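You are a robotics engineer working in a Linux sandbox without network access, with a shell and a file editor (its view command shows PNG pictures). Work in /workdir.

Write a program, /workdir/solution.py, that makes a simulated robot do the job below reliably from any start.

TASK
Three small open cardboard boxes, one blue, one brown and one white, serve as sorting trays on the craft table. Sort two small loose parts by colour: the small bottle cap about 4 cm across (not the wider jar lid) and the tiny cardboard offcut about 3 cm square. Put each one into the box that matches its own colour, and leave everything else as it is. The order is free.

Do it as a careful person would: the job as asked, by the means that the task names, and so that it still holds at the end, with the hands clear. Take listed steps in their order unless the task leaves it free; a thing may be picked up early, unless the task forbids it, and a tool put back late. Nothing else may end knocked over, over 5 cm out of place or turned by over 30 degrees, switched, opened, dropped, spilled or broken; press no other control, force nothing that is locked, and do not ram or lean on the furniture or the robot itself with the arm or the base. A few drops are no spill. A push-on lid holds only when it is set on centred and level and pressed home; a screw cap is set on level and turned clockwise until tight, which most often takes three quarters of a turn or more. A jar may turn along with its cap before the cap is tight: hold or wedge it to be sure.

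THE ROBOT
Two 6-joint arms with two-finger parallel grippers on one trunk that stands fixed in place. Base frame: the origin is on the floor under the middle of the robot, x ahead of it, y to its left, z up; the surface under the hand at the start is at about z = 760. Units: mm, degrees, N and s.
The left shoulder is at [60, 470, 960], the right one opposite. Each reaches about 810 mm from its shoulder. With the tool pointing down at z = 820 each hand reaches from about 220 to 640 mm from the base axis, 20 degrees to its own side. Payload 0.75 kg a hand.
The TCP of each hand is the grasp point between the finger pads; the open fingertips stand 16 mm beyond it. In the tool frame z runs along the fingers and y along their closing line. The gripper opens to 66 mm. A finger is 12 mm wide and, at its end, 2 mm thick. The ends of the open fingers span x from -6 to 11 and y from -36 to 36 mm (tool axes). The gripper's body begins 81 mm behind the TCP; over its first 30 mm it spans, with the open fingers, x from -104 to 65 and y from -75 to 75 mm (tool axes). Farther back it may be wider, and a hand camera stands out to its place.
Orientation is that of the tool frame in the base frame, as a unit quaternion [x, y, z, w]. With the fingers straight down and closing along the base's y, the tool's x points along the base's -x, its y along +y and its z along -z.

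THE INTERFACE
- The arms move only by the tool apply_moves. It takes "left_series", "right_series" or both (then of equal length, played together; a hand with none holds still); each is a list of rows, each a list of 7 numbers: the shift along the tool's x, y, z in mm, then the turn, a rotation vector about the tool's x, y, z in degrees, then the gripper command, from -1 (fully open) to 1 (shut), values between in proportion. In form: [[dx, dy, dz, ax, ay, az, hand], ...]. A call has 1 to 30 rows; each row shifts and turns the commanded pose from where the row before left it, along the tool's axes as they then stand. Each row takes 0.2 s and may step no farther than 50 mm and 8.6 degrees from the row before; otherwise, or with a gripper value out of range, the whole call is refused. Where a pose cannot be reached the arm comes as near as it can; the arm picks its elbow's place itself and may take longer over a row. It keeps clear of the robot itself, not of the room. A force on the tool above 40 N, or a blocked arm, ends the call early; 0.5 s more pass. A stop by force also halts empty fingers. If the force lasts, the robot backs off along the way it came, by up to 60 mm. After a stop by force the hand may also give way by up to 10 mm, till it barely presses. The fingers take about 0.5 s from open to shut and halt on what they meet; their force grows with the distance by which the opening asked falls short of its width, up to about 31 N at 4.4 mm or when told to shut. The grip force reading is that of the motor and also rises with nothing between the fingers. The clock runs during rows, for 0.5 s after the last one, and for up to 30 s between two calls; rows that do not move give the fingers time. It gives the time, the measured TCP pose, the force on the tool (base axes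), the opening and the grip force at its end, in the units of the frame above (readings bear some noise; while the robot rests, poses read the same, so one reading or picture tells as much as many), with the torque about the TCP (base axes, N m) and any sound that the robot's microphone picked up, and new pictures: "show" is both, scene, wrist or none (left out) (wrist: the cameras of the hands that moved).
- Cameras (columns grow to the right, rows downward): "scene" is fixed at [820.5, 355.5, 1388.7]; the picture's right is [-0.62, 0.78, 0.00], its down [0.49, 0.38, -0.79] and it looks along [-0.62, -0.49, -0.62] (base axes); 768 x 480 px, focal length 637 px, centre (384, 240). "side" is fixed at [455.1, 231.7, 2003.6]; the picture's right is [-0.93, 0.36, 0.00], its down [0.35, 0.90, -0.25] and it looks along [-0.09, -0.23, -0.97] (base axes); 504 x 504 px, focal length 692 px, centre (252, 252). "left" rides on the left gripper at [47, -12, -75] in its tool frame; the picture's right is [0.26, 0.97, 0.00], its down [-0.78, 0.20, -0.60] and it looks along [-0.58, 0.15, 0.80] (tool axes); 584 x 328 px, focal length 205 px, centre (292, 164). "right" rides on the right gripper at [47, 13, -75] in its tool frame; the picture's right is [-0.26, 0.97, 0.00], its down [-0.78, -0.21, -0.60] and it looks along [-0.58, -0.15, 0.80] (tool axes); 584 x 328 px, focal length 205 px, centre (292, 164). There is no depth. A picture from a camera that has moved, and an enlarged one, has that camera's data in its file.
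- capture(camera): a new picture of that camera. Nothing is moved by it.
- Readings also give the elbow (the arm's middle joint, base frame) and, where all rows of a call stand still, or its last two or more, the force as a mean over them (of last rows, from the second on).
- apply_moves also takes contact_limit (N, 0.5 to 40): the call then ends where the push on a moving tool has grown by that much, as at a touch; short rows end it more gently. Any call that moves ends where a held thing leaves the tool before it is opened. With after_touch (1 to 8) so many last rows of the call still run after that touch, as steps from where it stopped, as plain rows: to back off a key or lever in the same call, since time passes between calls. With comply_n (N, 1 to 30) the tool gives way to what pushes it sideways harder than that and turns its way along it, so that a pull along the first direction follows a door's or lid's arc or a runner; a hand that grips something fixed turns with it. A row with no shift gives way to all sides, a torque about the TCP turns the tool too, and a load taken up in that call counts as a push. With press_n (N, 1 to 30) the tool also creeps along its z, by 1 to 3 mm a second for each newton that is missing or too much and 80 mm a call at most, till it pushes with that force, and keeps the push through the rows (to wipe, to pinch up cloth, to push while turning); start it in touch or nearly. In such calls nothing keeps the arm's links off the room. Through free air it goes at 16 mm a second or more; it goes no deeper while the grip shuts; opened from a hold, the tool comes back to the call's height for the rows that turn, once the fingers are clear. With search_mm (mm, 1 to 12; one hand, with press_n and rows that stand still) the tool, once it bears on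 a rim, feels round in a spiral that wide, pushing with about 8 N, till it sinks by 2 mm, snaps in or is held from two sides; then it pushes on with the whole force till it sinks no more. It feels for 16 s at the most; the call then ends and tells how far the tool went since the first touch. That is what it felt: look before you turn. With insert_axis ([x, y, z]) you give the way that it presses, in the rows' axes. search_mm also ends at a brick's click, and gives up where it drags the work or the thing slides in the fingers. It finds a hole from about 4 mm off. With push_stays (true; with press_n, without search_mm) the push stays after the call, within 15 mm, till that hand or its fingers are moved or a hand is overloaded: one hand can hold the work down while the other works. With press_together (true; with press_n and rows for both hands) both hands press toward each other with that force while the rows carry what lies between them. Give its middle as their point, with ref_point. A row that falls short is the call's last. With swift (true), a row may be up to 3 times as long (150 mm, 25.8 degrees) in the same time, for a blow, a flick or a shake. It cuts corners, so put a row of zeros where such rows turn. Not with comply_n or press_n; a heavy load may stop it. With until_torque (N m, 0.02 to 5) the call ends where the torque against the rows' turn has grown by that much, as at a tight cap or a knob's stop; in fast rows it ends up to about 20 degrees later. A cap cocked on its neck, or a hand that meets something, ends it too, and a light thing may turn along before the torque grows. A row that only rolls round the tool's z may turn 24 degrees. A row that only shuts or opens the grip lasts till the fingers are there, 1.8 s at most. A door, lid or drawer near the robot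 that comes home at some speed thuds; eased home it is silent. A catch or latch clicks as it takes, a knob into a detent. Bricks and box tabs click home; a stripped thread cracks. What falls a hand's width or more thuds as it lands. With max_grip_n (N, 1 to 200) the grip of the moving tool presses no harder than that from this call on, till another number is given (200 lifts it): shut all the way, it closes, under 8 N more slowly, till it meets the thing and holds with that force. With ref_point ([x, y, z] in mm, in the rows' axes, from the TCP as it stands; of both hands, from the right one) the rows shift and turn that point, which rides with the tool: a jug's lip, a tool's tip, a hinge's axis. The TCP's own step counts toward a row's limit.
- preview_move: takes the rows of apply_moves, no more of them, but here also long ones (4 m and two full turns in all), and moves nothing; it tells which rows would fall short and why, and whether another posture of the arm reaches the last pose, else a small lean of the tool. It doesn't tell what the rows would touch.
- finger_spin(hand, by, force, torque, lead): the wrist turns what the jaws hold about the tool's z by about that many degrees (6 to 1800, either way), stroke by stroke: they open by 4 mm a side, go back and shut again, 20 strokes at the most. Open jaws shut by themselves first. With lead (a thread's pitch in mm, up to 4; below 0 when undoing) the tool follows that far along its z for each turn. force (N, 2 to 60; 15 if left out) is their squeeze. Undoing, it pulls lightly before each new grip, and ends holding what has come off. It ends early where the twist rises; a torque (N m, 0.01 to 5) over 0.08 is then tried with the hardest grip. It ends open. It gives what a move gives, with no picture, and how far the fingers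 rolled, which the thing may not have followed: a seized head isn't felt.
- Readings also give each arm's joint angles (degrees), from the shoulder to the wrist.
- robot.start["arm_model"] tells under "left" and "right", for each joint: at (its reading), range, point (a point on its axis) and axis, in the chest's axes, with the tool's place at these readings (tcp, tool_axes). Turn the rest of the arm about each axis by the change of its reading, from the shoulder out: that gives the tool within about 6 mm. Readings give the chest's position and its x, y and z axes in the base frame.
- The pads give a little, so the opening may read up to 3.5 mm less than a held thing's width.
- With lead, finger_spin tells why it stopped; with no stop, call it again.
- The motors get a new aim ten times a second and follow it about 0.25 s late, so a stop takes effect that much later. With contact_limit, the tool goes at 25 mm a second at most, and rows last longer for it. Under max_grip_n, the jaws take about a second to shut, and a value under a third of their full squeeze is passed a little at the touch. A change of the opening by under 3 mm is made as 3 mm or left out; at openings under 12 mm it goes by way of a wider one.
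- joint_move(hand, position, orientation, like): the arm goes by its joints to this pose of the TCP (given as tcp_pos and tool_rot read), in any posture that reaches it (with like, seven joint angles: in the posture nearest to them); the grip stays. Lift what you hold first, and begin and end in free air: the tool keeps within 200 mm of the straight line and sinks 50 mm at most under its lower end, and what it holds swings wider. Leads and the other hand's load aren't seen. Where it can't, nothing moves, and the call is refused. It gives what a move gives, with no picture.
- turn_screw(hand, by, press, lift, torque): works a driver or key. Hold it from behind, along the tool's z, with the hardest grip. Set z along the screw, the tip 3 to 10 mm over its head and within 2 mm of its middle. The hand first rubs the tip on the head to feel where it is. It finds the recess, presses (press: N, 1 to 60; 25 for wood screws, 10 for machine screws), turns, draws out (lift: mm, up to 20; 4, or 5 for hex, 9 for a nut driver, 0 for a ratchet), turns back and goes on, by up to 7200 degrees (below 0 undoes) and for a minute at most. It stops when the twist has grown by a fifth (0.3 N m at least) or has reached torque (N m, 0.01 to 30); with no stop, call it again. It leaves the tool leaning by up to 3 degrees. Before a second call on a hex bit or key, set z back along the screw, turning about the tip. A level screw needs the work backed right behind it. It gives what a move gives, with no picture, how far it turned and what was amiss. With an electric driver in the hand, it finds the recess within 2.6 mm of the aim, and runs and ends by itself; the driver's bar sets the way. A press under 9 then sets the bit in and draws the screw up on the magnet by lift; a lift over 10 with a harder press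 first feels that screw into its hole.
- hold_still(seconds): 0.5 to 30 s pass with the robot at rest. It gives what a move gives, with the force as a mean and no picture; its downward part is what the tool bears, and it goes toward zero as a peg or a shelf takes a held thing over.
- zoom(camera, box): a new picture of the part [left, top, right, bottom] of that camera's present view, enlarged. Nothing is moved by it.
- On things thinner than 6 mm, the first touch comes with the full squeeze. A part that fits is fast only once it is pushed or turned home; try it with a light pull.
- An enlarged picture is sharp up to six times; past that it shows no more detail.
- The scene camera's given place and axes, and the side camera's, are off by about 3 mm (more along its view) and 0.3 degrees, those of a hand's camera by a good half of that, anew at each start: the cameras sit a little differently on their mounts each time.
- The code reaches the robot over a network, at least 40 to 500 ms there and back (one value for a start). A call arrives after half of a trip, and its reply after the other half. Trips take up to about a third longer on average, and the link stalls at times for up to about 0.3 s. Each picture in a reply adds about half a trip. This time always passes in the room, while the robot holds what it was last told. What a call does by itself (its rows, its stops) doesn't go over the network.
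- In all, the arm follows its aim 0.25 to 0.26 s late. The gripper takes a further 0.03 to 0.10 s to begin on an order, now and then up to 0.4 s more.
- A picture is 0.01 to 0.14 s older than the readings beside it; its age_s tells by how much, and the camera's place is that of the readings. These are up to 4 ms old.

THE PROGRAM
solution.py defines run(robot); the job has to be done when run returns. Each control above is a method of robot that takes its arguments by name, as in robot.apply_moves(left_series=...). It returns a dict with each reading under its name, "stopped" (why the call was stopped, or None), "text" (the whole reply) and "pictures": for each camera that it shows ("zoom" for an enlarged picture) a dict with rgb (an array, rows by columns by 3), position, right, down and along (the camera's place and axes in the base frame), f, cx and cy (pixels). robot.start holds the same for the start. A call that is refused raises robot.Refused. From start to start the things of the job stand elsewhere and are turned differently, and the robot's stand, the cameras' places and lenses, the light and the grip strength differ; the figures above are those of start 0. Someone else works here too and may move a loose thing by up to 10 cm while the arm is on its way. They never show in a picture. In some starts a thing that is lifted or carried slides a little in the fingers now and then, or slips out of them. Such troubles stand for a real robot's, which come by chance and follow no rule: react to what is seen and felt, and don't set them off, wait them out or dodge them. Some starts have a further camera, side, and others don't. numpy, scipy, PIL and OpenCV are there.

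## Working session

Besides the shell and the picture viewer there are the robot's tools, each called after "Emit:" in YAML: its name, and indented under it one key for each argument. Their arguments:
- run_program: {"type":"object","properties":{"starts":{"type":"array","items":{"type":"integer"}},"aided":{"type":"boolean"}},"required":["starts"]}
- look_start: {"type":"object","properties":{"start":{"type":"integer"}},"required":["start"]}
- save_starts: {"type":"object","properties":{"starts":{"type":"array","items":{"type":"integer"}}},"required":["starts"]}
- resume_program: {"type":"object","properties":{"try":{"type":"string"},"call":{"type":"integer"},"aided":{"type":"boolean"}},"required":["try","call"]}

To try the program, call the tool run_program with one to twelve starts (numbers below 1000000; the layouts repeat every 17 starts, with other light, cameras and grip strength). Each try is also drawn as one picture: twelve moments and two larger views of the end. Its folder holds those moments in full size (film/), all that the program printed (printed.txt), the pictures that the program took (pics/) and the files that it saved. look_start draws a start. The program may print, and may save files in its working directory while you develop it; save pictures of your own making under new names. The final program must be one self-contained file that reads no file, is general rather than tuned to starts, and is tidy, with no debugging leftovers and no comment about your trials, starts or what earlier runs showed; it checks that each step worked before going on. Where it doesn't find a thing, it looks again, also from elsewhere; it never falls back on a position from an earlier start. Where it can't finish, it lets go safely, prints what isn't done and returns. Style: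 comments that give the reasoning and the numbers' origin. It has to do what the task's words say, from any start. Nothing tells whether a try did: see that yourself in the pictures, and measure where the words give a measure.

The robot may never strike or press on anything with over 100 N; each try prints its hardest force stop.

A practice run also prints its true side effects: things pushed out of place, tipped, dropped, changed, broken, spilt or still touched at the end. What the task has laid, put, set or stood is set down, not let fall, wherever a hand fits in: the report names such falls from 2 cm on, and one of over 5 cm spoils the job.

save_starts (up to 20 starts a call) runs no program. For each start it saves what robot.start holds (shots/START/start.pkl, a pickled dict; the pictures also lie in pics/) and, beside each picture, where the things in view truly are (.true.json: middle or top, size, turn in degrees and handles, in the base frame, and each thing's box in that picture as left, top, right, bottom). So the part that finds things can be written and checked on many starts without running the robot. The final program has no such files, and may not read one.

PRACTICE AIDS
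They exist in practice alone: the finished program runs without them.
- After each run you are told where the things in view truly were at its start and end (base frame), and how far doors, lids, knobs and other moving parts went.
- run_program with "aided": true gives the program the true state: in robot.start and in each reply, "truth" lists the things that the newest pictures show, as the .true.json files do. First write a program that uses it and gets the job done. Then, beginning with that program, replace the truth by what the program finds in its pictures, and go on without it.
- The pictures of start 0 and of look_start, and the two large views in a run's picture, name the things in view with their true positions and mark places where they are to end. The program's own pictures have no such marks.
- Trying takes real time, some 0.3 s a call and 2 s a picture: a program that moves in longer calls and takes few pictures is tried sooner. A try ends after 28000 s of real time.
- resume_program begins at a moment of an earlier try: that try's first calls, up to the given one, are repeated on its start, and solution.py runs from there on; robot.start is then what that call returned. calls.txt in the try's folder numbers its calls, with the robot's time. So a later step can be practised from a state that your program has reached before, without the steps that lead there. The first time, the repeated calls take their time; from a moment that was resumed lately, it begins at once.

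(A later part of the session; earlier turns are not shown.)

Emit:
run_program:
  starts: [2,9]
  aided: true

```text
start 2: the program ran to its end; ended at 168 s after 82 calls; force stops 0; side effects: none; picture: runs/007_start2/film.png
truly, at the start (base frame, mm): lid middle [320.0, -50.0, 768.0], turned -90.0 degrees; blue cardboard box middle [481.0, -50.0, 785.0], turned -69.0 degrees; cardboard offcut middle [295.0, 64.0, 762.0], turned 133.0 degrees; brown cardboard box middle [470.0, 157.0, 785.0], turned 157.0 degrees; white cardboard box middle [420.0, -200.0, 795.0], turned -90.0 degrees; blue cardboard drawer middle [607.0, -326.0, 852.0], slid to 0.0 (shut 0.0, open 82.0); smooth cardboard piece middle [604.0, 41.0, 762.0], turned 179.0 degrees; ribbed cardboard piece middle [612.0, 67.0, 766.0], turned -165.0 degrees; white cardboard drawer middle [607.0, -326.0, 787.0], slid to 0.0 (shut 0.0, open 82.0); yellow cardboard drawer middle [607.0, -415.0, 852.0], slid to 0.0 (shut 0.0, open 82.0)
truly, at the end (base frame, mm): lid middle [471.0, -51.0, 772.0], turned -69.0 degrees; blue cardboard box middle [481.0, -50.0, 785.0], turned -69.0 degrees; cardboard offcut middle [466.0, 156.0, 766.0], turned 158.0 degrees; brown cardboard box middle [466.0, 159.0, 785.0], turned 157.0 degrees; white cardboard box middle [420.0, -200.0, 795.0], turned -90.0 degrees; lid middle [535.0, 435.0, 767.0], turned -90.0 degrees; blue cardboard drawer middle [607.0, -326.0, 852.0], slid to 0.0 (shut 0.0, open 82.0); yellow cardboard drawer middle [607.0, -415.0, 852.0], slid to 0.0 (shut 0.0, open 82.0); narrow card strip middle [477.0, 574.0, 761.0], turned -94.0 degrees; red cardboard drawer middle [607.0, -505.0, 852.0], slid to 0.0 (shut 0.0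, open 82.0); cardboard drawer organiser middle [615.0, -415.0, 829.0], turned -90.0 degrees; narrow card strip middle [505.0, 580.0, 761.0], turned -87.0 degrees; white cardboard drawer middle [607.0, -326.0, 787.0], slid to 0.0 (shut 0.0, open 82.0); green cardboard drawer middle [607.0, -415.0, 787.0], slid to 0.0 (shut 0.0, open 82.0); glue jar middle [640.0, 435.0, 794.0], turned -90.0 degrees; brown cardboard drawer middle [607.0, -505.0, 787.0], slid to 0.0 (shut 0.0, open 82.0)
truly, parts that move: blue cardboard drawer slides from 0 (shut) to 82 (open) mm: 0 at the start, 0 to 0 on the way, 0 at the end; white cardboard drawer slides from 0 (shut) to 82 (open) mm: 0 at the start, 0 to 0 on the way, 0 at the end; yellow cardboard drawer slides from 0 (shut) to 82 (open) mm: 0 at the start, 0 to 0 on the way, 0 at the end; red cardboard drawer slides from 0 (shut) to 82 (open) mm: 0 at the start, 0 to 0 on the way, 0 at the end; green cardboard drawer slides from 0 (shut) to 82 (open) mm: 0 at the start, 0 to 0 on the way, 0 at the end; brown cardboard drawer slides from 0 (shut) to 82 (open) mm: 0 at the start, 0 to 0 on the way, 0 at the end
[-0.   0.  -0.1] lead [ 0.1  1.3  0.4 -0.2 -0.8  0.3] F [-3.4  6.4 14.5] w52.4
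LOWER True [298.3  61.4 760.7][41.5 -0.3 -0.4]
LOOK#62 [-0.8 -2.7  0.7] [ -2.7 -13.9  -1.5] [] 0.6s
SHUT 28.1 5.3 [297.2  63.  760.7][41.6 -0.2  0. ]
  mv#64 l [297.   62.7 865. ][41.6 -0.2  0. ] err [-0.4  0.9 -1.2][-0.1  0.1  0.3] lead [-0.1 -1.6 -0.4  0.2  0.1 -0.1] F [ 1.3 -0.7 -8.9] w28.1
plan_release left plan [472.2 155.7 764. ][67.  0.  0.] o35 c1.1 0.4s
  mv#65 l [472.2 155.7 865. ][67.  0.  0.] err [ 0.2 -0.9  1.5][-0.1  0.3  0.2] lead [ 0.   0.3  0.2  0.6 -0.4 -0.4] F [-17.2  11.   -2.2] w27.7
LOOK#66 [-1.1 -2.7  0.8] [ -0.3 -12.3   1.1] ['box/br [470.6 154.7] 156.7 s0.50'] 0.8s
plan_release left plan [470.6 154.7 764. ][66.7  0.   0. ] o35 c1.1 0.5s
  mv#67 l [470.6 154.7 825. ][66.7  0.   0. ] err [ 0.8 -0.6  1.2][0.4 0.2 0. ] lead [-0.2  0.4  0.7  0.8 -0.6 -0.2] F [ 1.8 -0.2  6.4] w27.7
  mv#68 l [470.6 154.7 790. ][66.7  0.   0. ] err [-0.2  0.  -0. ][-0.1 -0.1 -0.1] lead [-0.1  0.5  0.6  0.7 -0.5 -0.1] F [ 2.8 -1.5  5.9] w27.7
  mv#69 l [470.6 154.7 771. ][66.7  0.   0. ] err [-0.5  0.2 -0.3][-0.1 -0.2  0. ] lead [-0.   0.5  0.5  0.4 -0.4  0. ] F [ 2.4 -1.9  5.7] w27.7
  mv#70 l [470.6 154.7 768.2][66.6 -0.2  0. ] err [ 1.9 -1.9  0. ][-0.   0.1 -0.2] lead [-0.   0.2  0.4  0.5 -0.6 -0. ] F [-5.5  4.5  3.8] w27.7
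  mv#71 l [470.6 154.7 765.7][66.6 -0.1 -0.2] err [ 1.8 -1.6  1.3][ 0.  -0.  -0.2] lead [ 0.  -1.7  1.1  0.5 -0.9  0.1] F [ 16.8 -13.3  -4.1] w27.7
  mv#72 l [470.6 154.7 764.5][66.6 -0.1 -0.3] err [ 0.4 -0.5  2.4][-0.   0.1 -0.6] lead [ 0.1 -1.1  0.5  0.5 -0.3  0.1] F [ 17.3 -13.4  -2.6] w27.7
LOWER True [471.1 154.1 766.9][66.4  0.1 -1. ]
LOOK#74 [-1.1 -2.7  0.8] [ -0.3 -12.3   1.1] [] 0.8s
OPEN 35.1 35.0
  mv#76 l [470.3 154.4 825. ][66.4  0.1 -1.1] err [-0.5  0.7 -3.8][-0.  -0.1  0.6] lead [-0.1 -2.1  0.   0.6 -0.1 -0.4] F [ 0.8 -0.8 -9.4] w35.0
OPEN 66.0 65.7
LOOK#78 [-1.5 -2.7  0.7] [  2.8 -12.6   1.1] ['box/br [468.6 154.9] 157.0 s0.61'] 0.7s
  mv#79 l [472.6 155.2 865. ][66.2  0.4 -0.7] err [ 0.2 -0.3  1.8][ 0.1  0.  -0.3] lead [-0.1 -1.9 -0.4  0.6  0.3 -0.3] F [ 0.  -1.4 -8. ] w65.7
  mv#80 l [455.6 154.7 885. ][ 0.  0. -0.] err [-0.5  1.4  0.3][ 0.1  0.3 -0.1] lead [-0.3 -1.7  0.1  0.5  0.2 -0. ] F [ 18.2 -12.5  -3.5] w65.7
LOOK#81 [-1.  -2.2  0.7] [  1.9 -10.4   2.4] ['box/br [469.2 153.4] 157.0 s0.68'] 0.7s
  mv#82 l [ 300.  370. 1050.][0. 0. 0.] err [-1.1  2.7  4.3][ 0.1 -0.9 -0.7] lead [-0.7 -0.6  0.2  0.9  0.3 -0.5] F [11.5 -5.3  4.2] w65.7

start 9: the program ran to its end; ended at 179 s after 88 calls; force stops 0; side effects: none; picture: runs/007_start9/film.png
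truly, at the start (base frame, mm): lid middle [370.0, -150.0, 768.0], turned -90.0 degrees; blue cardboard box middle [502.0, -97.0, 785.0], turned 163.0 degrees; cardboard offcut middle [415.0, 129.0, 762.0], turned 6.0 degrees; brown cardboard box middle [433.0, 54.0, 785.0], turned -102.0 degrees; white cardboard box middle [470.0, -300.0, 795.0], turned -90.0 degrees; lid middle [585.0, 335.0, 767.0], turned -90.0 degrees; smooth cardboard piece middle [654.0, -59.0, 762.0], turned 179.0 degrees; ribbed cardboard piece middle [662.0, -33.0, 766.0], turned -165.0 degrees
truly, at the end (base frame, mm): lid middle [499.0, -92.0, 772.0], turned -26.0 degrees; blue cardboard box middle [503.0, -94.0, 785.0], turned 163.0 degrees; cardboard offcut middle [428.0, 52.0, 766.0], turned -98.0 degrees; brown cardboard box middle [432.0, 51.0, 785.0], turned -101.0 degrees; white cardboard box middle [470.0, -300.0, 795.0], turned -90.0 degrees; lid middle [585.0, 335.0, 767.0], turned -90.0 degrees; blue cardboard drawer middle [657.0, -425.0, 852.0], slid to 0.0 (shut 0.0, open 82.0); yellow cardboard drawer middle [657.0, -515.0, 852.0], slid to 0.0 (shut 0.0, open 82.0)
truly, parts that move: yellow cardboard drawer slides from 0 (shut) to 82 (open) mm: 0 at the start, 0 to 0 on the way, 0 at the end; white cardboard drawer slides from 0 (shut) to 82 (open) mm: 0 at the start, 0 to 0 on the way, 0 at the end; blue cardboard drawer slides from 0 (shut) to 82 (open) mm: 0 at the start, 0 to 0 on the way, 0 at the end
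2.9  4.9] w29.0
  mv#69 l [439.7  57.5 825. ][-12.1   0.    0. ] err [-2.  -1.5 -1.4][0.3 0.2 0.1] lead [ 0.3  0.3  1.  -0.1 -0.7  0.3] F [ 2.9 -3.7  4.8] w29.0
  mv#70 l [439.7  57.5 825. ][-12.1   0.    0. ] err [ 0.9  2.  -2.6][0.3 0.1 0.2] lead [ 0.2 -1.7  0.8  0.2 -0.6  0.4] F [ 4.9 -6.8 -4.3] w29.0
  mv#71 l [439.7  57.5 825. ][-12.1   0.    0. ] err [-0.   0.   1.8][-0.2 -0.1  0.2] lead [-0.  -1.6 -0.1 -0.1 -0.1  0.4] F [ 13.3 -13.2  -3.7] w29.0
  mv#72 l [439.7  57.5 790. ][-12.1   0.    0. ] err [ 0.  -1.7  1.8][-0.4  0.1 -0.1] lead [ 0.   0.2  1.1  0.1 -0.8 -0. ] F [ 3.  -3.   5.3] w29.0
  mv#73 l [439.7  57.5 790. ][-12.1   0.    0. ] err [ 0.3  0.  -1.9][-0.1 -0.1  0.2] lead [ 0.1 -1.7  1.2  0.  -0.7 -0.1] F [ 13.2 -15.1  -4. ] w29.0
  mv#74 l [439.7  57.5 778.4][-12.1   0.    0. ] err [-2.2  1.4 -2.9][0.1 0.1 0.1] lead [ 0.2  0.6  0.3 -0.3 -0.1  0.2] F [ 2.7 -3.4  5.4] w29.0
  mv#75 l [439.7  57.5 778.4][-12.1   0.    0. ] err [-0.  -0.1 -2.1][ 0.2  0.3 -0.1] lead [0.1 0.2 0.1 0.  0.  0.1] F [-15.3  17.4   2.4] w29.0
  mv#76 l [439.8  57.5 773.8][-12.    0.3  -0.1] err [ 0.4 -0.5 -1. ][-0.   0.1  0.1] lead [ 0.1  0.1  0.6  0.  -0.5  0.1] F [-14.5  16.5   2.1] w29.0
  mv#77 l [439.7  57.5 770.3][-12.    0.5   0. ] err [ 0.8 -0.6  1. ][0. 0. 0.] lead [ 0.1  0.3  1.1  0.  -0.9  0.1] F [-0.8  1.3  6.7] w28.8
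  mv#78 l [439.7  57.5 768.8][-12.    0.5   0. ] err [ 1.1 -0.6  0.6][ 0.  -0.1 -0.1] lead [ 0.   0.2  1.4  0.  -0.9  0. ] F [ 3.1 -2.9  5.7] w28.8
  mv#79 l [439.7  57.5 766.9][-12.    0.3  -0.1] err [ 0.6 -0.2 -0.4][-0.  -0.1  0. ] lead [ 0.   0.1  1.5 -0.1 -0.8  0.1] F [ 6.4 -7.7  7.8] w28.8
LOWER False [440.3  57.4 766.5][-12.    0.2  -0.1]
LOOK#80 [0.5 2.4 1.4] [11.3  2.1  2.2] [] 1.0s
OPEN 36.0 35.8
  mv#82 l [440.8  57.5 825. ][-12.1   0.1  -0. ] err [-0.1 -0.  -4.4][-0.   0.4  0.3] lead [ 0.  -2.2  0.3 -0.2 -0.1  0. ] F [-0.4 -0.3 -8.3] w35.8
OPEN 66.0 65.8
LOOK#84 [0.  0.7 1.1] [9.4 3.9 1.6] ['box/br [440.9  56.4] 78.4 s0.61'] 0.8s
  mv#85 l [439.2  58.4 865. ][-12.3  -1.2   0.2] err [ 2.1 -1.2  3.8][ 0.2 -0.4 -0.2] lead [-0.  -2.4  0.5 -0.2 -0.2  0.2] F [ 0.   1.1 -7.3] w65.8
  mv#86 l [420.2  62.4 885. ][ 0.  -2.7 -2.9] err [0.7 0.1 4.6][ 0.3 -0.3 -0.3] lead [-0.2 -1.9  0.5 -0.2 -0.3  0.1] F [ 15.2 -16.9  -1.3] w65.8
LOOK#87 [-0.2  0.2  1.2] [9.1 4.4 3.2] ['box/br [441.1  56. ] 78.3 s0.89'] 0.9s
  mv#88 l [ 300.  370. 1050.][0. 0. 0.] err [-3.8  1.1  5.7][ 0.1 -0.9 -1. ] lead [-0.2 -0.3  0.3  0.8  0.1 -0.2] F [ 6.7 -4.3  3.2] w65.8
```

View /workdir/runs/007_start2/film.png

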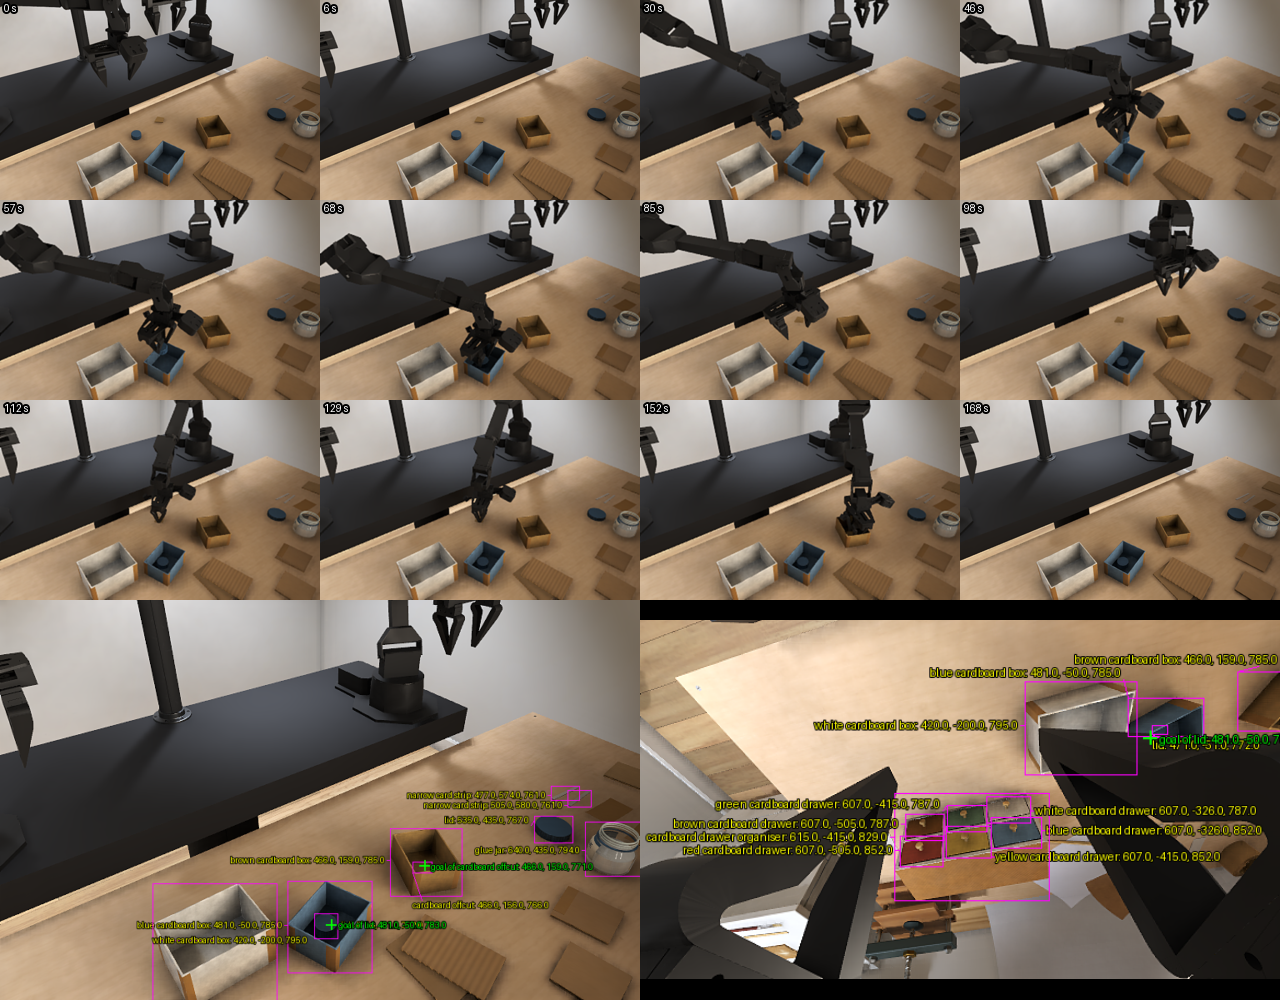

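```bash
cd /workdir && cat runs/007_start2/printed.txt | cut -c1-200 | head -75; ls runs/007_start2 runs/007_start2/pics
```

```text
  mv#1 l [ 300.  370. 1050.][0. 0. 0.] err [-1.2  0.7  1.8][-0.1 -0.3 -0.7] lead [-0.3 -0.8  0.1  0.5 -0.1 -0.4] F [10.3 -6.9  6.7] w66.1
  mv#2 r [ 300. -370. 1050.][0. 0. 0.] err [-2.8 -0.6  4.4][-0.  -0.5  0.8] lead [ 0.2 -0.5  0.3 -0.6 -0.   0.2] F [10.1  5.9  3.7] w66.1
search_part view cap/bl [322.2 -51.5] 0.0 s0.70 0.1s
search_part view off/br [299.8  61.5] 42.0 s0.71 0.9s
SURVEY ['box/bl [482.4 -51.7] 111.2 s0.78', 'box/br [471.2 150.7] 156.5 s0.69', 'box/wh [ 421.7 -200.3] 89.7 s0.72', 'cap/bl [322.2 -51.5] 0.0 s0.70', 'off/br [299.8  61.5] 42.0 s0.71'] 8.8s
plan_grasp left plan [322.2 -51.5 764. ][-40.  -4.   0.] o58 c1.0 0.0s
plan_release left plan [476.4 -36.7 772.8][-68.8 -24.    0. ] o41 c24.5 0.8s
plan_grasp right plan [322.2 -51.5 764. ][0. 0. 0.] o58 c0.0 0.0s
plan_release right plan [482.4 -51.7 769.5][21.2 -8.   0. ] o41 c2.5 1.3s
  mv#4 r [444.9 -74.2 940. ][ 0.  -8.5  8.4] err [-2.2 -1.4  1.5][ 0.1  0.2 -0.2] lead [ 0.2  0.8 -0.6 -0.3 -0.2  0.2] F [-13.3 -15.8  -4. ] w66.1
LOOK#5 [-0.1  1.6 -2.4] [ 2.3 -9.6 -4.2] ['box/bl [483.2 -52.4] 110.7 s0.79', 'box/wh [ 421.2 -202.4] 89.6 s0.68'] 1.2s
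plan_grasp right plan [322.2 -51.5 764. ][0. 0. 0.] o58 c0.0 0.0s
  mv#6 r [322.2 -51.5 865. ][0. 0. 0.] err [-0.6  0.9  2.4][-0.2 -0.2  0.3] lead [ 0.1  0.8  0.3  0.2 -0.1 -0. ] F [1.9 2.4 5.5] w66.1
LOOK#7 [-0.6  0.9 -2.4] [  1.2 -10.4  -3.1] ['box/bl [483.9 -51.8] 110.5 s1.00'] 0.6s
search_part view cap/bl [320.5 -51.2] 0.0 s0.82 0.0s
plan_grasp right plan [320.5 -51.2 764. ][0. 0. 0.] o58 c0.0 0.0s
OPEN 58 58.1
  mv#9 r [320.5 -51.2 825. ][0. 0. 0.] err [-0.8 -0.1  1. ][-0.1 -0.  -0.1] lead [-0.2  0.8  0.3  0.4 -0.4 -0.4] F [0.8 2.3 5.2] w58.1
LOOK#10 [-0.6  0.9 -2.4] [  1.9 -10.5  -3.2] ['box/bl [483.5 -51.8] 110.4 s1.00'] 0.6s
search_part view cap/bl [320.2 -51.8] 0.0 s0.80 0.0s
  mv#11 r [320.2 -51.8 785. ][0. 0. 0.] err [-0.4 -0.4 -1.2][-0.   0.1 -0.3] lead [-0.3  0.6  0.5  0.5 -0.6 -0.6] F [-0.7 -1.5  4.3] w58.1
LOOK#12 [-0.7  0.8 -2.5] [  2.4 -10.7  -4.2] ['box/bl [483.2 -51.6] 110.5 s0.75'] 0.6s
search_part view cap/bl [320.  -51.5] 0.0 s0.76 0.0s
  mv#13 r [320.  -51.5 769. ][0. 0. 0.] err [ 1.  -0.4 -0.4][0.  0.1 0.1] lead [-0.1  0.5  0.5  0.3 -0.6 -0.3] F [-1.4 -0.5  5.1] w58.1
  mv#14 r [320.  -51.5 766.1][0.  0.1 0.1] err [-0.2  0.5  0.9][-0.1 -0.1  0.1] lead [ 0.1  0.7  0.5  0.4 -0.5 -0.1] F [1.5 1.8 5.2] w58.1
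  mv#15 r [320.  -51.5 764.5][-0.1 -0.   0.2] err [-0.9 -0.3 -0.7][ 0.   0.1 -0.1] lead [-0.   0.6  0.4  0.3 -0.5 -0.1] F [1.4 1.8 4.7] w58.1
LOWER False [319.1 -51.8 763.8][-0.1  0.1  0.1]
LOOK#16 [-0.7  0.8 -2.5] [  2.4 -10.7  -4.2] [] 0.6s
SHUT 33.4 4.8 [318.3 -52.6 761.7][-0.2  0.1  0.1]
  mv#18 r [318.5 -52.7 865. ][-0.2  0.1  0.1] err [-0.8 -1.5 -1.3][-0.1  0.1  0. ] lead [ 0.  -1.3 -0.9  0.2  0.6 -0.3] F [ 0.1  2.1 -7.8] w33.4
plan_release right plan [483.2 -51.6 767. ][20.5 -8.   0. ] o40 c3.8 2.5s
  mv#19 r [470.3 -56.4 865. ][20.5 -8.   0. ] err [-0.1  0.6  4.1][ 0.1 -0.2 -0. ] lead [-0.2  0.6 -0.5 -0.1  0.1 -0.2] F [-17.5 -18.8  -3.3] w33.4
LOOK#20 [-0.7  1.2 -2.5] [ 3.4 -9.4 -4.4] ['box/bl [482.5 -52.5] 110.6 s0.57'] 0.9s
plan_release right plan [470.5 -55.5 766. ][20.6 -4.   0. ] o40 c3.7 2.9s
  mv#21 r [464. -58. 865.][20.6 -4.   0. ] err [0.2 1.  0.4][-0.1 -0.1  0.4] lead [-0.1  0.7 -0.6 -0.1  0.5 -0.2] F [-15.4 -15.2  -1.4] w33.4
LOOK#22 [-0.8  1.4 -2.5] [ 3.6 -9.3 -4.1] ['box/bl [482.4 -52.6] 110.5 s0.61'] 0.8s
plan_release right plan [470.4 -55.6 766. ][20.5 -4.   0. ] o40 c3.7 3.0s
  mv#23 r [466.5 -57.  825. ][20.5 -4.   0. ] err [ 0.4 -0.  -0.7][0.6 0.1 0.1] lead [-0.1  0.6  0.5 -0.4 -0.2  0.4] F [3.1 2.8 4.8] w33.4
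  mv#24 r [468.8 -56.1 790. ][20.5 -4.   0. ] err [-1.5 -2.5 -2.9][-0.   0.7 -0.5] lead [-0.1  0.3  0.4 -0.2 -0.7  0.4] F [-5.7 -6.8  3.2] w33.4
  mv#25 r [468.8 -56.1 790. ][20.5 -4.   0. ] err [-1.4 -0.7 -2.5][-0.4  0.6 -0. ] lead [-0.  -1.8  0.6  0.  -1.1  0.1] F [ 3.8  4.9 -4.3] w33.4
  mv#26 r [468.8 -56.1 790. ][20.5 -4.   0. ] err [ 1.4  0.8 -3.4][ 0.2 -0.6  0.2] lead [-0.  -1.8 -0.1 -0.2  0.3  0. ] F [21.6 22.1 -5.4] w33.4
  mv#27 r [468.8 -56.1 790. ][20.5 -4.   0. ] err [-0.3 -0.3  1.4][-0.3  0.2  0. ] lead [ 0.  -1.8 -0.1  0.1 -0.1 -0. ] F [-3.1 -2.8 -7.2] w33.4
  mv#28 r [469.9 -55.7 773. ][20.5 -4.   0. ] err [-2.2 -0.4 -1. ][0.2 0.5 0.1] lead [-0.   0.4  0.3 -0.2 -0.5  0.3] F [-7.2 -7.6  3.4] w33.4
  mv#29 r [469.9 -55.7 773. ][20.5 -4.   0. ] err [-0.7 -0.5 -2. ][ 0.3  0.2 -0.1] lead [-0.   0.2  0.3 -0.3 -0.6  0.6] F [-7.8 -8.   2.7] w33.4
  mv#30 r [470.3 -55.6 768.5][20.9 -3.8 -0.1] err [0.9 1.3 1.2][-0.5 -0.4  0.1] lead [-0.1  0.5 -0.1 -0.1 -0.5  0. ] F [-17.3 -17.3   3.1] w33.4
  mv#31 r [470.3 -55.6 767.1][20.4 -4.1 -0. ] err [0.7 0.2 0.3][ 0.1 -0.1 -0. ] lead [-0.1 -1.6  0.5 -0.1 -0.5  0.1] F [19.  19.5 -3.4] w33.4
  mv#32 r [470.4 -55.5 764.9][20.5 -4.2 -0.1] err [1.  0.4 2. ][ 0.  -0.2 -0. ] lead [-0.1 -1.5  0.7  0.1 -0.6  0.1] F [18.  19.4 -1.5] w33.4
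  mv#33 r [470.5 -55.5 764.4][20.5 -4.5 -0.1] err [1.2 0.7 2. ][ 0.  -0.2  0.2] lead [ 0.  -1.4  1.  -0.1 -0.7  0.2] F [19.7 19.2 -1.3] w33.4
LOWER True [471.1 -55.1 766.5][20.4 -4.5  0.1]
LOOK#35 [-0.8  1.4 -2.5] [ 3.6 -9.3 -4.1] [] 0.8s
OPEN 40.4 40.3
  mv#37 r [467.2 -56.8 825. ][20.5 -4.9  0.1] err [-0.2 -2.1 -4.5][-0.1  0.5 -0.4] lead [ 0.  -2.  -0.2  0.1 -0.1 -0. ] F [ 0.8 -0.6 -7.7] w40.3
OPEN 66.0 66.1
LOOK#39 [-0.5  1.4 -2.5] [ 3.3 -9.6 -2.9] ['box/bl [482.6 -52.4] 110.7 s0.68'] 0.7s
  mv#40 r [463.9 -59.6 865. ][20.2 -4.8  0.2] err [ 0.2 -2.1 -1.9][-0.1  0.2 -0.2] lead [ 0.1 -1.6 -0.9  0.2  0.4 -0.1] F [ 4.9  6.1 -6.4] w66.1
  mv#41 r [457.9 -62.  885. ][ 0.  -5.7  5.6] err [-1.8 -0.8 -2.2][ 0.4  0.4 -0.1] lead [-0.1 -1.5 -0.2 -0.  -0.1  0.6] F [18.6 20.4  0.3] w66.1
LOOK#42 [-0.5  1.5 -2.4] [  3.7 -10.1  -3.8] ['box/bl [483.8 -53.2] 110.7 s0.79', 'box/wh [ 419.8 -203.2] 89.5 s0.50'] 0.8s
  mv#43 r [ 300. -370. 1050.][0. 0. 0.] err [-2.2 -2.8  4.8][-0.  -1.   0.7] lead [ 0.5 -0.1  0.  -0.5  0.3  0.4] F [10.5  6.   3.7] w66.1
search_part view cap/bl [524.8 421.2] 0.0 s0.30 0.0s
search_part view off/br [299.8  62.2] 39.0 s0.73 0.7s
SURVEY ['box/bl [482.2 -51.6] 110.9 s0.78', 'box/br [471.2 150.7] 156.6 s0.72', 'box/wh [ 421.8 -200.3] 89.7 s0.72', 'off/br [299.8  62.2] 39.0 s0.73', 'cap/bl [524.8 421.2] 0.0 s0.30'] 6.2s
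plan_grasp left plan [299.8  62.2 760. ][39.  0.  0.] o52 c0.4 0.0s
plan_release left plan [471.2 150.7 763.2][66.6  0.   0. ] o36 c1.3 0.7s
plan_grasp right plan [299.8  62.2 760. ][39. -8.  0.] o52 c1.6 0.0s
plan_release right plan None o0 cinf 0.1s
  mv#45 l [456.2 150.7 940. ][ 0.  0. -0.] err [-1.4  0.5  1.1][ 0.1 -0.1 -0.2] lead [-0.3  1.  -1.1  0.6  0.6 -0.3] F [-16.2  13.6  -5. ] w66.1
LOOK#46 [ 0.6 -2.6  0.9] [ -1.4 -11.8   3.8] ['box/bl [482.1 -54.4] 110.7 s0.57', 'box/br [471.3 154.3] 156.9 s0.79'] 1.0s
plan_grasp left plan [299.8  62.2 760. ][39.  0.  0.] o52 c0.4 0.0s
  mv#47 l [299.8  62.2 865. ][39.  0.  0.] err [-1.8 -0.9  1. ][ 0.2  0.2 -0.1] lead [-0.2  0.6  0.3 -0.1 -0.2  0. ] F [ 1.8 -2.1  5.7] w66.1
LOOK#48 [-0.5 -2.4  0.7] [ -3.  -14.2  -0.2] ['box/br [472.4 155.9] 156.9 s0.94'] 0.7s
search_part view off/br [297.8  62.2] 42.0 s0.80 0.2s
plan_grasp left plan [297.8  62.2 760. ][42.  0.  0.] o52 c0.4 0.0s
OPEN 52.5 52.1
  mv#50 l [297.8  62.2 825. ][42.  0.  0.] err [-0.1 -0.2  0.5][-0.1 -0.2 -0.1] lead [-0.   0.6  0.4 -0.  -0.2 -0. ] F [ 1.4 -0.5  5.4] w52.1
LOOK#51 [-0.8 -2.7  0.7] [ -2.7 -13.9  -1.5] ['box/br [472.2 155.7] 157.0 s0.56'] 0.6s
runs/007_start2:
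calls.txt
film
film.png
log.pkl
pics
printed.txt
solution.py

runs/007_start2/pics:
000_left.json
000_left.png
000_right.json
000_right.png
000_scene.json
000_scene.png
000_side.json
000_side.png
004_scene.json
004_scene.png
007_right.json
007_right.png
009_right.json
009_right.png
013_right.json
013_right.png
015_right.json
015_right.png
020_right.json
020_right.png
026_right.json
026_right.png
028_right.json
028_right.png
046_right.json
046_right.png
051_right.json
051_right.png
055_right.json
055_right.png
057_scene.json
057_scene.png
060_left.json
060_left.png
062_left.json
062_left.png
066_left.json
066_left.png
068_left.json
068_left.png
079_left.json
079_left.png
084_left.json
084_left.png
094_left.json
094_left.png
099_left.json
099_left.png
103_left.json
103_left.png
```

```bash
cd /workdir && cat > dev/sheet.py <<'E'
import sys,glob,cv2,numpy as np,os
d=sys.argv[1]; names=sys.argv[3:] 
fs=[f for f in sorted(glob.glob(d+'/pics/*.png')) if ('left' in f or 'right' in f) and not os.path.basename(f).startswith('000')]
if names: fs=[f for f in fs if os.path.basename(f)[:3] in names]
ims=[]
for f in fs:
    im=cv2.imread(f); im=cv2.resize(im,(584,328)); cv2.putText(im,os.path.basename(f),(5,20),0,0.6,(0,255,0),2); ims.append(im)
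while len(ims)%3: ims.append(ims[0]*0)
cv2.imwrite(sys.argv[2],np.vstack([np.hstack(ims[i:i+3]) for i in range(0,len(ims),3)]))
E
python3 dev/sheet.py runs/007_start2 /tmp/a.png 015 020 026 046 051 055 068 079 084 094 099 103; cat runs/007_start9/printed.txt | cut -c1-200 | head -100
```

```text
  mv#1 l [ 300.  370. 1050.][0. 0. 0.] err [-3.5  1.   2.5][ 0.  -0.3 -0.8] lead [-0.3 -0.4 -0.1  0.6  0.2 -0.3] F [ 9.8 -5.6  4.4] w66.0
  mv#2 r [ 300. -370. 1050.][0. 0. 0.] err [-1.8 -2.2  5. ][-0.1 -0.3  0.7] lead [ 0.6 -0.6  0.5 -0.5 -0.3  0.4] F [11.2  5.3  3.8] w66.0
search_part view cap/bl [ 375.  -145.8] 0.0 s0.64 0.0s
search_part view off/br [420.5 132.5] 6.0 s0.74 0.9s
SURVEY ['box/bl [507.2 -93.2] 163.2 s0.88', 'box/br [438.1  57.7] 78.0 s1.00', 'box/wh [ 475.2 -294.8] 89.8 s0.91', 'cap/bl [ 375.  -145.8] 0.0 s0.64', 'off/br [420.5 132.5] 6.0 s0.74'] 8.5s
plan_grasp left plan None o0 cinf 0.1s
plan_grasp right plan [ 375.  -145.8  764. ][0. 0. 0.] o58 c0.0 0.0s
plan_release right plan [507.2 -93.2 769.5][73.2 -8.   0. ] o41 c2.8 1.3s
  mv#4 r [ 476.1 -106.8  940. ][ 0.  -6.1  5.2] err [-0.8  4.4  0.3][ 0.4  0.5 -0.1] lead [ 0.3 -0.6  1.6 -0.5 -1.1  0.6] F [-17.7 -17.1  -5.5] w66.0
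  mv#5 r [ 476.1 -106.8  940. ][ 0.  -6.1  5.2] err [ 0.5 -1.  -9.9][-0.3  0.7 -0.5] lead [ 0.  -2.5  1.5 -0.5 -1.   0.3] F [21.5 18.9  3.4] w66.0
  mv#6 r [ 476.1 -106.8  940. ][ 0.  -6.1  5.2] err [ 0.7 -1.3  4.4][-0.2 -0.2  0. ] lead [ 0.2 -2.2  0.  -0.4 -0.2 -0.2] F [ 0.5  0.6 -8.3] w66.0
LOOK#7 [ 0.4 -2.   2.2] [3.4 3.2 3.7] ['box/bl [507.  -91.5] 163.2 s0.89', 'box/wh [ 475.1 -296.7] 89.4 s0.72'] 1.0s
plan_grasp right plan [ 375.  -145.8  764. ][0. 0. 0.] o58 c0.0 0.0s
  mv#8 r [ 375.  -145.8  865. ][0. 0. 0.] err [-0.   1.5  4.9][ 0.1 -0.2  0.6] lead [ 0.2 -1.6  0.4 -0.  -0.3  0.3] F [14.7 13.1 -2.7] w66.0
LOOK#9 [ 0.6 -1.4  2.2] [3.5 2.9 0.2] ['box/bl [506.9 -91.3] 163.2 s0.47'] 0.9s
search_part view cap/bl [ 374.  -145.5] 0.0 s0.85 0.0s
plan_grasp right plan [ 374.  -145.5  764. ][0. 0. 0.] o58 c0.0 0.0s
OPEN 58 58.1
  mv#11 r [ 374.  -145.5  825. ][0. 0. 0.] err [1.2 1.1 0.8][-0.2  0.   0.1] lead [ 0.3  0.3  0.8 -0.4 -0.4  0.2] F [2.4 1.7 6.4] w58.1
  mv#12 r [ 374.  -145.5  825. ][0. 0. 0.] err [ 0.5  0.9 -0.4][ 0.2 -0.1 -0.1] lead [ 0.1 -1.7  1.1 -0.2 -0.5 -0.1] F [ 9.4  8.1 -4.3] w58.1
LOOK#13 [ 0.6 -1.3  2.2] [ 3.5  3.2 -0.4] ['box/bl [506.9 -91.6] 163.2 s0.47'] 0.8s
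search_part view cap/bl [ 373.5 -145.2] 0.0 s0.83 0.0s
  mv#14 r [ 373.5 -145.2  785. ][0. 0. 0.] err [-1.7 -1.2 -0.3][ 0.4  0.1 -0.3] lead [ 0.   0.5  0.8 -0.  -0.7  0.1] F [2.9 1.6 6.2] w58.1
  mv#15 r [ 373.5 -145.2  785. ][0. 0. 0.] err [1.4 2.2 1.2][-0.2 -0.3  0.3] lead [-0.2  0.6 -0.   0.3 -0.5 -0.2] F [ -9.7 -10.    2.8] w58.1
  mv#16 r [ 373.5 -145.2  785. ][0. 0. 0.] err [-0.5  0.8  0.8][-0.1  0.2  0.2] lead [-0.2  0.6  0.5 -0.   0.  -0. ] F [-0.4 -0.2  4.1] w58.1
LOOK#17 [ 0.6 -1.1  2.3] [ 3.8  3.4 -1.5] ['box/bl [506.8 -91.7] 163.1 s0.50'] 0.8s
search_part view cap/bl [ 373.8 -145.8] 0.0 s0.80 0.0s
  mv#18 r [ 373.8 -145.8  769. ][0. 0. 0.] err [-0.2 -0.4  1.2][ 0.2  0.2 -0.2] lead [-0.1  0.6  0.7 -0.3 -0.7  0.2] F [1.7 3.  5.8] w58.1
  mv#19 r [ 373.8 -145.7  767.7][ 0.2  0.2 -0.2] err [1.3 0.1 0.3][ 0.  -0.2  0.3] lead [ 0.   0.8 -0.5 -0.4 -0.3  0.4] F [-9.5 -9.   4.9] w58.1
  mv#20 r [ 373.8 -145.8  765.5][0.2 0.  0.2] err [ 0.  -0.6 -0.3][ 0.1 -0.  -0. ] lead [ 0.2  0.8  0.2 -0.4 -0.2  0.6] F [-0.7 -3.   3.2] w58.1
  mv#21 r [ 373.8 -145.8  764. ][0.3 0.  0.2] err [-0.8 -1.3 -0.9][-0.   0.2 -0.2] lead [ 0.2  0.7 -0.4 -0.4 -0.4  0.7] F [ -8.7 -10.3   4.5] w58.1
LOWER False [ 373.  -147.1  763.1][ 0.3  0.2 -0.1]
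LOOK#22 [ 0.6 -1.1  2.3] [ 3.8  3.4 -1.5] [] 0.6s
SHUT 33.1 9.4 [ 373.7 -145.6  763.2][0.3 0.  0.1]
  mv#24 r [ 373.7 -145.7  865. ][0.3 0.  0.1] err [-1.9 -0.1  0. ][-0.   0.2 -0.5] lead [-0.1 -1.6 -0.2 -0.1 -0.3  0.2] F [ 0.2  0.  -8.8] w32.9
plan_release right plan [506.8 -91.7 768.8][73.1 -8.   0. ] o40 c2.3 1.1s
  mv#25 r [ 502.8 -104.6  865. ][73.1 -8.   0. ] err [-2.3 -0.2  1.2][ 0.  -0.1  0.6] lead [-0.   0.8 -0.6 -0.4 -0.   0.1] F [-20.2 -15.1  -2.4] w32.9
LOOK#26 [ 0.5 -1.2  2.1] [6.5 4.3 1.3] ['box/bl [505.  -92.3] 163.3 s0.61'] 1.1s
plan_release right plan [505.  -92.3 767.6][73.3 -4.   0. ] o40 c1.8 0.5s
  mv#27 r [503.9 -96.1 825. ][73.3 -4.   0. ] err [-1.1 -2.2 -0.8][-0.1  0.2  0.2] lead [ 0.3  1.1 -1.4 -0.5  0.4  0.2] F [-18.  -15.1   1.1] w32.9
  mv#28 r [503.9 -96.1 825. ][73.3 -4.   0. ] err [ 0.5  0.5 -1. ][-0.1 -0.   0.1] lead [ 0.3  0.8 -1.  -0.6  0.2  0.2] F [-20.6 -18.2   0. ] w32.9
  mv#29 r [504.6 -93.8 790. ][73.3 -4.   0. ] err [-3.3  0.2 -2.5][-0.1  0.9  0. ] lead [-0.1  0.4  0.5 -0.2 -0.8 -0.4] F [-5.9 -4.4  5.1] w32.9
  mv#30 r [504.6 -93.8 790. ][73.3 -4.   0. ] err [-1.8  1.8 -2.7][-0.1 -0.1  0.4] lead [-0.2 -1.8  0.6 -0.1 -0.7 -0.5] F [ 0.1  0.5 -4.4] w32.9
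  mv#31 r [504.6 -93.8 790. ][73.3 -4.   0. ] err [-2.9 -2.5 -2.7][-0.1  0.7  0.8] lead [-0.1 -2.1  0.6 -0.5 -0.6 -0.4] F [-4.2 -2.6 -5.7] w32.9
  mv#32 r [504.6 -93.8 790. ][73.3 -4.   0. ] err [-0.7 -1.9 -1.9][0.2 0.6 0.2] lead [ 0.2 -2.4  0.8 -0.5 -1.2 -0.2] F [-0.7 -0.9 -6.4] w32.9
  mv#33 r [504.9 -92.7 774.6][73.3 -4.   0. ] err [ 1.  -0.9 -2.2][ 0.2 -0.3 -0.5] lead [ 0.2  0.8 -0.2 -0.2  0.1  0.3] F [-1.8 -1.4  3.8] w32.9
  mv#34 r [504.9 -92.4 769.9][73.6 -4.3 -0.5] err [ 0.4 -0.6  0.7][-0.   0.2  0.1] lead [ 0.3  0.6  0.3 -0.2 -0.7  0.4] F [-17.4 -16.3   5.8] w32.9
  mv#35 r [505.  -92.3 768.1][73.5 -4.1 -0.4] err [0.9 0.  1.9][ 0.  -0.1 -0.1] lead [ 0.3  0.7  0.4 -0.2 -0.9  0.4] F [-10.5 -10.    8.1] w32.9
  mv#36 r [505.  -92.3 767.5][73.6 -4.2 -0.4] err [1.6 1.4 2.5][ 0.  -0.3 -0.1] lead [ 0.4  0.7  0.9 -0.3 -1.   0.5] F [3.9 1.3 9.7] w32.9
LOWER True [507.  -90.1 769.9][73.5 -4.8 -0.8]
LOOK#38 [ 0.5 -1.2  2.1] [6.5 4.3 1.3] [] 0.9s
OPEN 39.9 39.8
  mv#40 r [505.3 -94.1 825. ][73.6 -4.7 -0.9] err [-3.7  2.2 -6. ][-0.   0.8  0.9] lead [-0.1 -2.7  0.9 -0.2 -0.9 -0. ] F [-0.7 -0.3 -8.7] w39.8
  mv#41 r [505.3 -94.1 825. ][73.6 -4.7 -0.9] err [1.  1.6 3.9][-0.1 -0.5 -0.1] lead [-0.1 -2.5  1.2 -0.5 -0.9 -0.2] F [22.4 19.  -2.8] w39.8
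OPEN 66.0 66.0
LOOK#43 [ 0.2 -1.2  2.2] [5.7 3.4 0.6] ['box/bl [505.5 -91.7] 163.1 s0.68'] 0.8s
  mv#44 r [504.  -97.4 865. ][73.7 -4.8 -1.4] err [-1.1  0.5  0.1][ 0.2  0.  -0. ] lead [-0.2 -2.  -0.6 -0.2  0.3 -0.1] F [-0.3  0.2 -8.2] w66.0
  mv#45 r [ 479.9 -100.9  885. ][ 0.  -6.1  5.2] err [-0.2 -0.1  2.4][0.  0.2 0.3] lead [ 0.2 -1.8  0.4 -0.6 -0.4  0.4] F [14.6 11.4 -1.9] w66.0
LOOK#46 [ 0.  -1.6  2.2] [3.5 2.4 2.5] ['box/bl [506.9 -91.1] 163.1 s0.96'] 0.9s
  mv#47 r [ 300. -370. 1050.][0. 0. 0.] err [-1.5 -2.1  3.5][ 0.1 -0.9  0.9] lead [ 0.6 -0.6  0.1 -0.7  0.5  0.6] F [11.2  5.4  3.4] w66.0
search_part view cap/bl None 0.0 s0.00 0.0s
search_part view off/br [420.5 131.8] 6.0 s0.73 1.5s
SURVEY ['box/bl [507.6 -90.2] 162.5 s0.88', 'box/br [438.2  57.6] 77.9 s1.00', 'box/wh [ 475.2 -294.9] 89.8 s0.88', 'off/br [420.5 131.8] 6.0 s0.73'] 8.0s
plan_grasp left plan [420.5 131.8 760. ][96.  8.  0.] o52 c2.7 0.0s
plan_release left plan [432.2  54.6 766.2][-12.1   0.   -4. ] o36 c1.0 0.2s
plan_grasp right plan None o0 cinf 0.0s
  mv#49 l [416.1  65.3 940. ][ 0.  -2.7 -2.9] err [2.3 1.9 1.6][ 0.1 -0.2  0.5] lead [-0.4  0.1  0.6  0.1 -0.6 -0.3] F [-15.1  16.8  -6.3] w66.0
LOOK#50 [0.6 2.7 1.5] [13.9  2.1  4.3] ['box/bl [506.9 -90.3] 163.4 s0.38', 'box/br [438.   57.5] 77.5 s0.75'] 1.2s
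plan_grasp left plan [420.5 131.8 760. ][96.  8.  0.] o52 c2.6 0.0s
  mv#51 l [419.  146.4 865. ][96.  8.  0.] err [-0.4 -1.2  0.4][-0.   0.5  0.1] lead [ 0.1 -1.4  0.4  0.3 -0.3 -0.6] F [ 12.2 -11.2  -2.5] w66.0
LOOK#52 [0.6 2.7 1.5] [13.9  2.1  4.3] [] 0.7s
search_part view off/br [422.5 131.8] 3.0 s0.79 0.2s
plan_grasp left plan [422.4 133.7 760. ][93.  8.  0.] o52 c2.7 0.0s
OPEN 52.5 52.1
  mv#54 l [421.9 142.9 825. ][93.  8.  0.] err [-0.3 -1.   0.9][0.2 0.6 0. ] lead [-0.   0.7  0.1  0.4  0.1 -0.1] F [ 0.5 -0.3  5.2] w52.1
LOOK#55 [0.6 2.7 1.5] [13.9  2.1  4.3] [] 0.6s
search_part view off/br [424.5 132.5] 3.0 s0.79 0.2s
  mv#56 l [424.2 138.  785. ][93.  8.  0.] err [1.  0.3 0. ][ 0.1 -0.1  0. ] lead [-0.2  0.6 -0.1  0.3 -0.4 -0. ] F [-9.3  9.5  3.8] w52.1
LOOK#57 [0.6 2.7 1.5] [13.9  2.1  4.3] [] 0.8s
search_part view off/br [426.5 132.5] 3.0 s0.80 0.1s
  mv#58 l [426.3 135.8 769. ][93.  8.  0.] err [ 0.  -0.9  1. ][ 0.2  0.5 -0. ] lead [-0.3  0.8 -0.5  0.3  0.  -0.1] F [-8.8  8.2  4.5] w52.1
  mv#59 l [426.3 135.7 767.5][93.2  8.5 -0. ] err [-0.3 -0.5 -0.4][-0.4 -0.1 -0.1] lead [-0.2  0.7  0.4  0.1 -0.2 -0. ] F [ 2.4 -1.8  5.6] w52.1
  mv#60 l [426.3 135.2 764.6][92.8  8.4 -0.2] err [-0.7 -0.1  2. ][-0.3  0.  -0. ] lead [-0.1  1.   0.3  0.1 -0.4 -0.1] F [-1.3  1.4  8.4] w52.1
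  mv#61 l [426.3 135.2 764.1][92.5  8.4 -0.2] err [ 0.1 -0.7  2.4][-0.2  0.  -0. ] lead [-0.1  1.2 -0.1  0.1 -0.8  0. ] F [-14.6  14.4  12.4] w52.8
LOWER True [426.3 134.4 766.4][92.2  8.4 -0.3]
LOOK#63 [0.6 2.7 1.5] [13.9  2.1  4.3] [] 0.6s
SHUT 29.0 8.7 [423.6 132.7 766.1][91.9  8.4  0.1]
  mv#65 l [423.3 147.4 865. ][91.9  8.4  0.1] err [0.2 0.4 0.6][0.1 0.  0. ] lead [ 0.1 -1.4 -0.3  0.4  0.1 -0.3] F [-0.2 -1.1 -9. ] w29.0
plan_release left plan [438.   57.5 771.4][-12.5   0.    0. ] o36 c0.1 0.0s
  mv#66 l [438.   57.5 865. ][-12.5   0.    0. ] err [2.  0.2 1.1][-0.1 -0.1  0.3] lead [-0.2  0.1  0.6  0.1 -0.4  0.1] F [-15.1  18.6  -2.1] w29.0
LOOK#67 [0.5 2.4 1.4] [11.3  2.1  2.2] ['box/br [439.7  57.5] 77.9 s0.61'] 0.8s
plan_release left plan [439.7  57.5 771.4][-12.1   0.    0. ] o36 c0.1 0.0s
  mv#68 l [439.7  57.5 825. ][-12.1   0.    0. ] err [-1.4 -2.3  2. ][-0.4 -0.1 -0.1] lead [ 0.1  0.6  0.7 -0.2 -0.5 -0.1] F [ 1.7 -2.9  4.9] w29.0
  mv#69 l [439.7  57.5 825. ][-12.1   0.    0. ] err [-2.  -1.5 -1.4][0.3 0.2 0.1] lead [ 0.3  0.3  1.  -0.1 -0.7  0.3] F [ 2.9 -3.7  4.8] w29.0
  mv#70 l [439.7  57.5 825. ][-12.1   0.    0. ] err [ 0.9  2.  -2.6][0.3 0.1 0.2] lead [ 0.2 -1.7  0.8  0.2 -0.6  0.4] F [ 4.9 -6.8 -4.3] w29.0
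  mv#71 l [439.7  57.5 825. ][-12.1   0.    0. ] err [-0.   0.   1.8][-0.2 -0.1  0.2] lead [-0.  -1.6 -0.1 -0.1 -0.1  0.4] F [ 13.3 -13.2  -3.7] w29.0
  mv#72 l [439.7  57.5 790. ][-12.1   0.    0. ] err [ 0.  -1.7  1.8][-0.4  0.1 -0.1] lead [ 0.   0.2  1.1  0.1 -0.8 -0. ] F [ 3.  -3.   5.3] w29.0
  mv#73 l [439.7  57.5 790. ][-12.1   0.    0. ] err [ 0.3  0.  -1.9][-0.1 -0.1  0.2] lead [ 0.1 -1.7  1.2  0.  -0.7 -0.1] F [ 13.2 -15.1  -4. ] w29.0
  mv#74 l [439.7  57.5 778.4][-12.1   0.    0. ] err [-2.2  1.4 -2.9][0.1 0.1 0.1] lead [ 0.2  0.6  0.3 -0.3 -0.1  0.2] F [ 2.7 -3.4  5.4] w29.0
  mv#75 l [439.7  57.5 778.4][-12.1   0.    0. ] err [-0.  -0.1 -2.1][ 0.2  0.3 -0.1] lead [0.1 0.2 0.1 0.  0.  0.1] F [-15.3  17.4   2.4] w29.0
```

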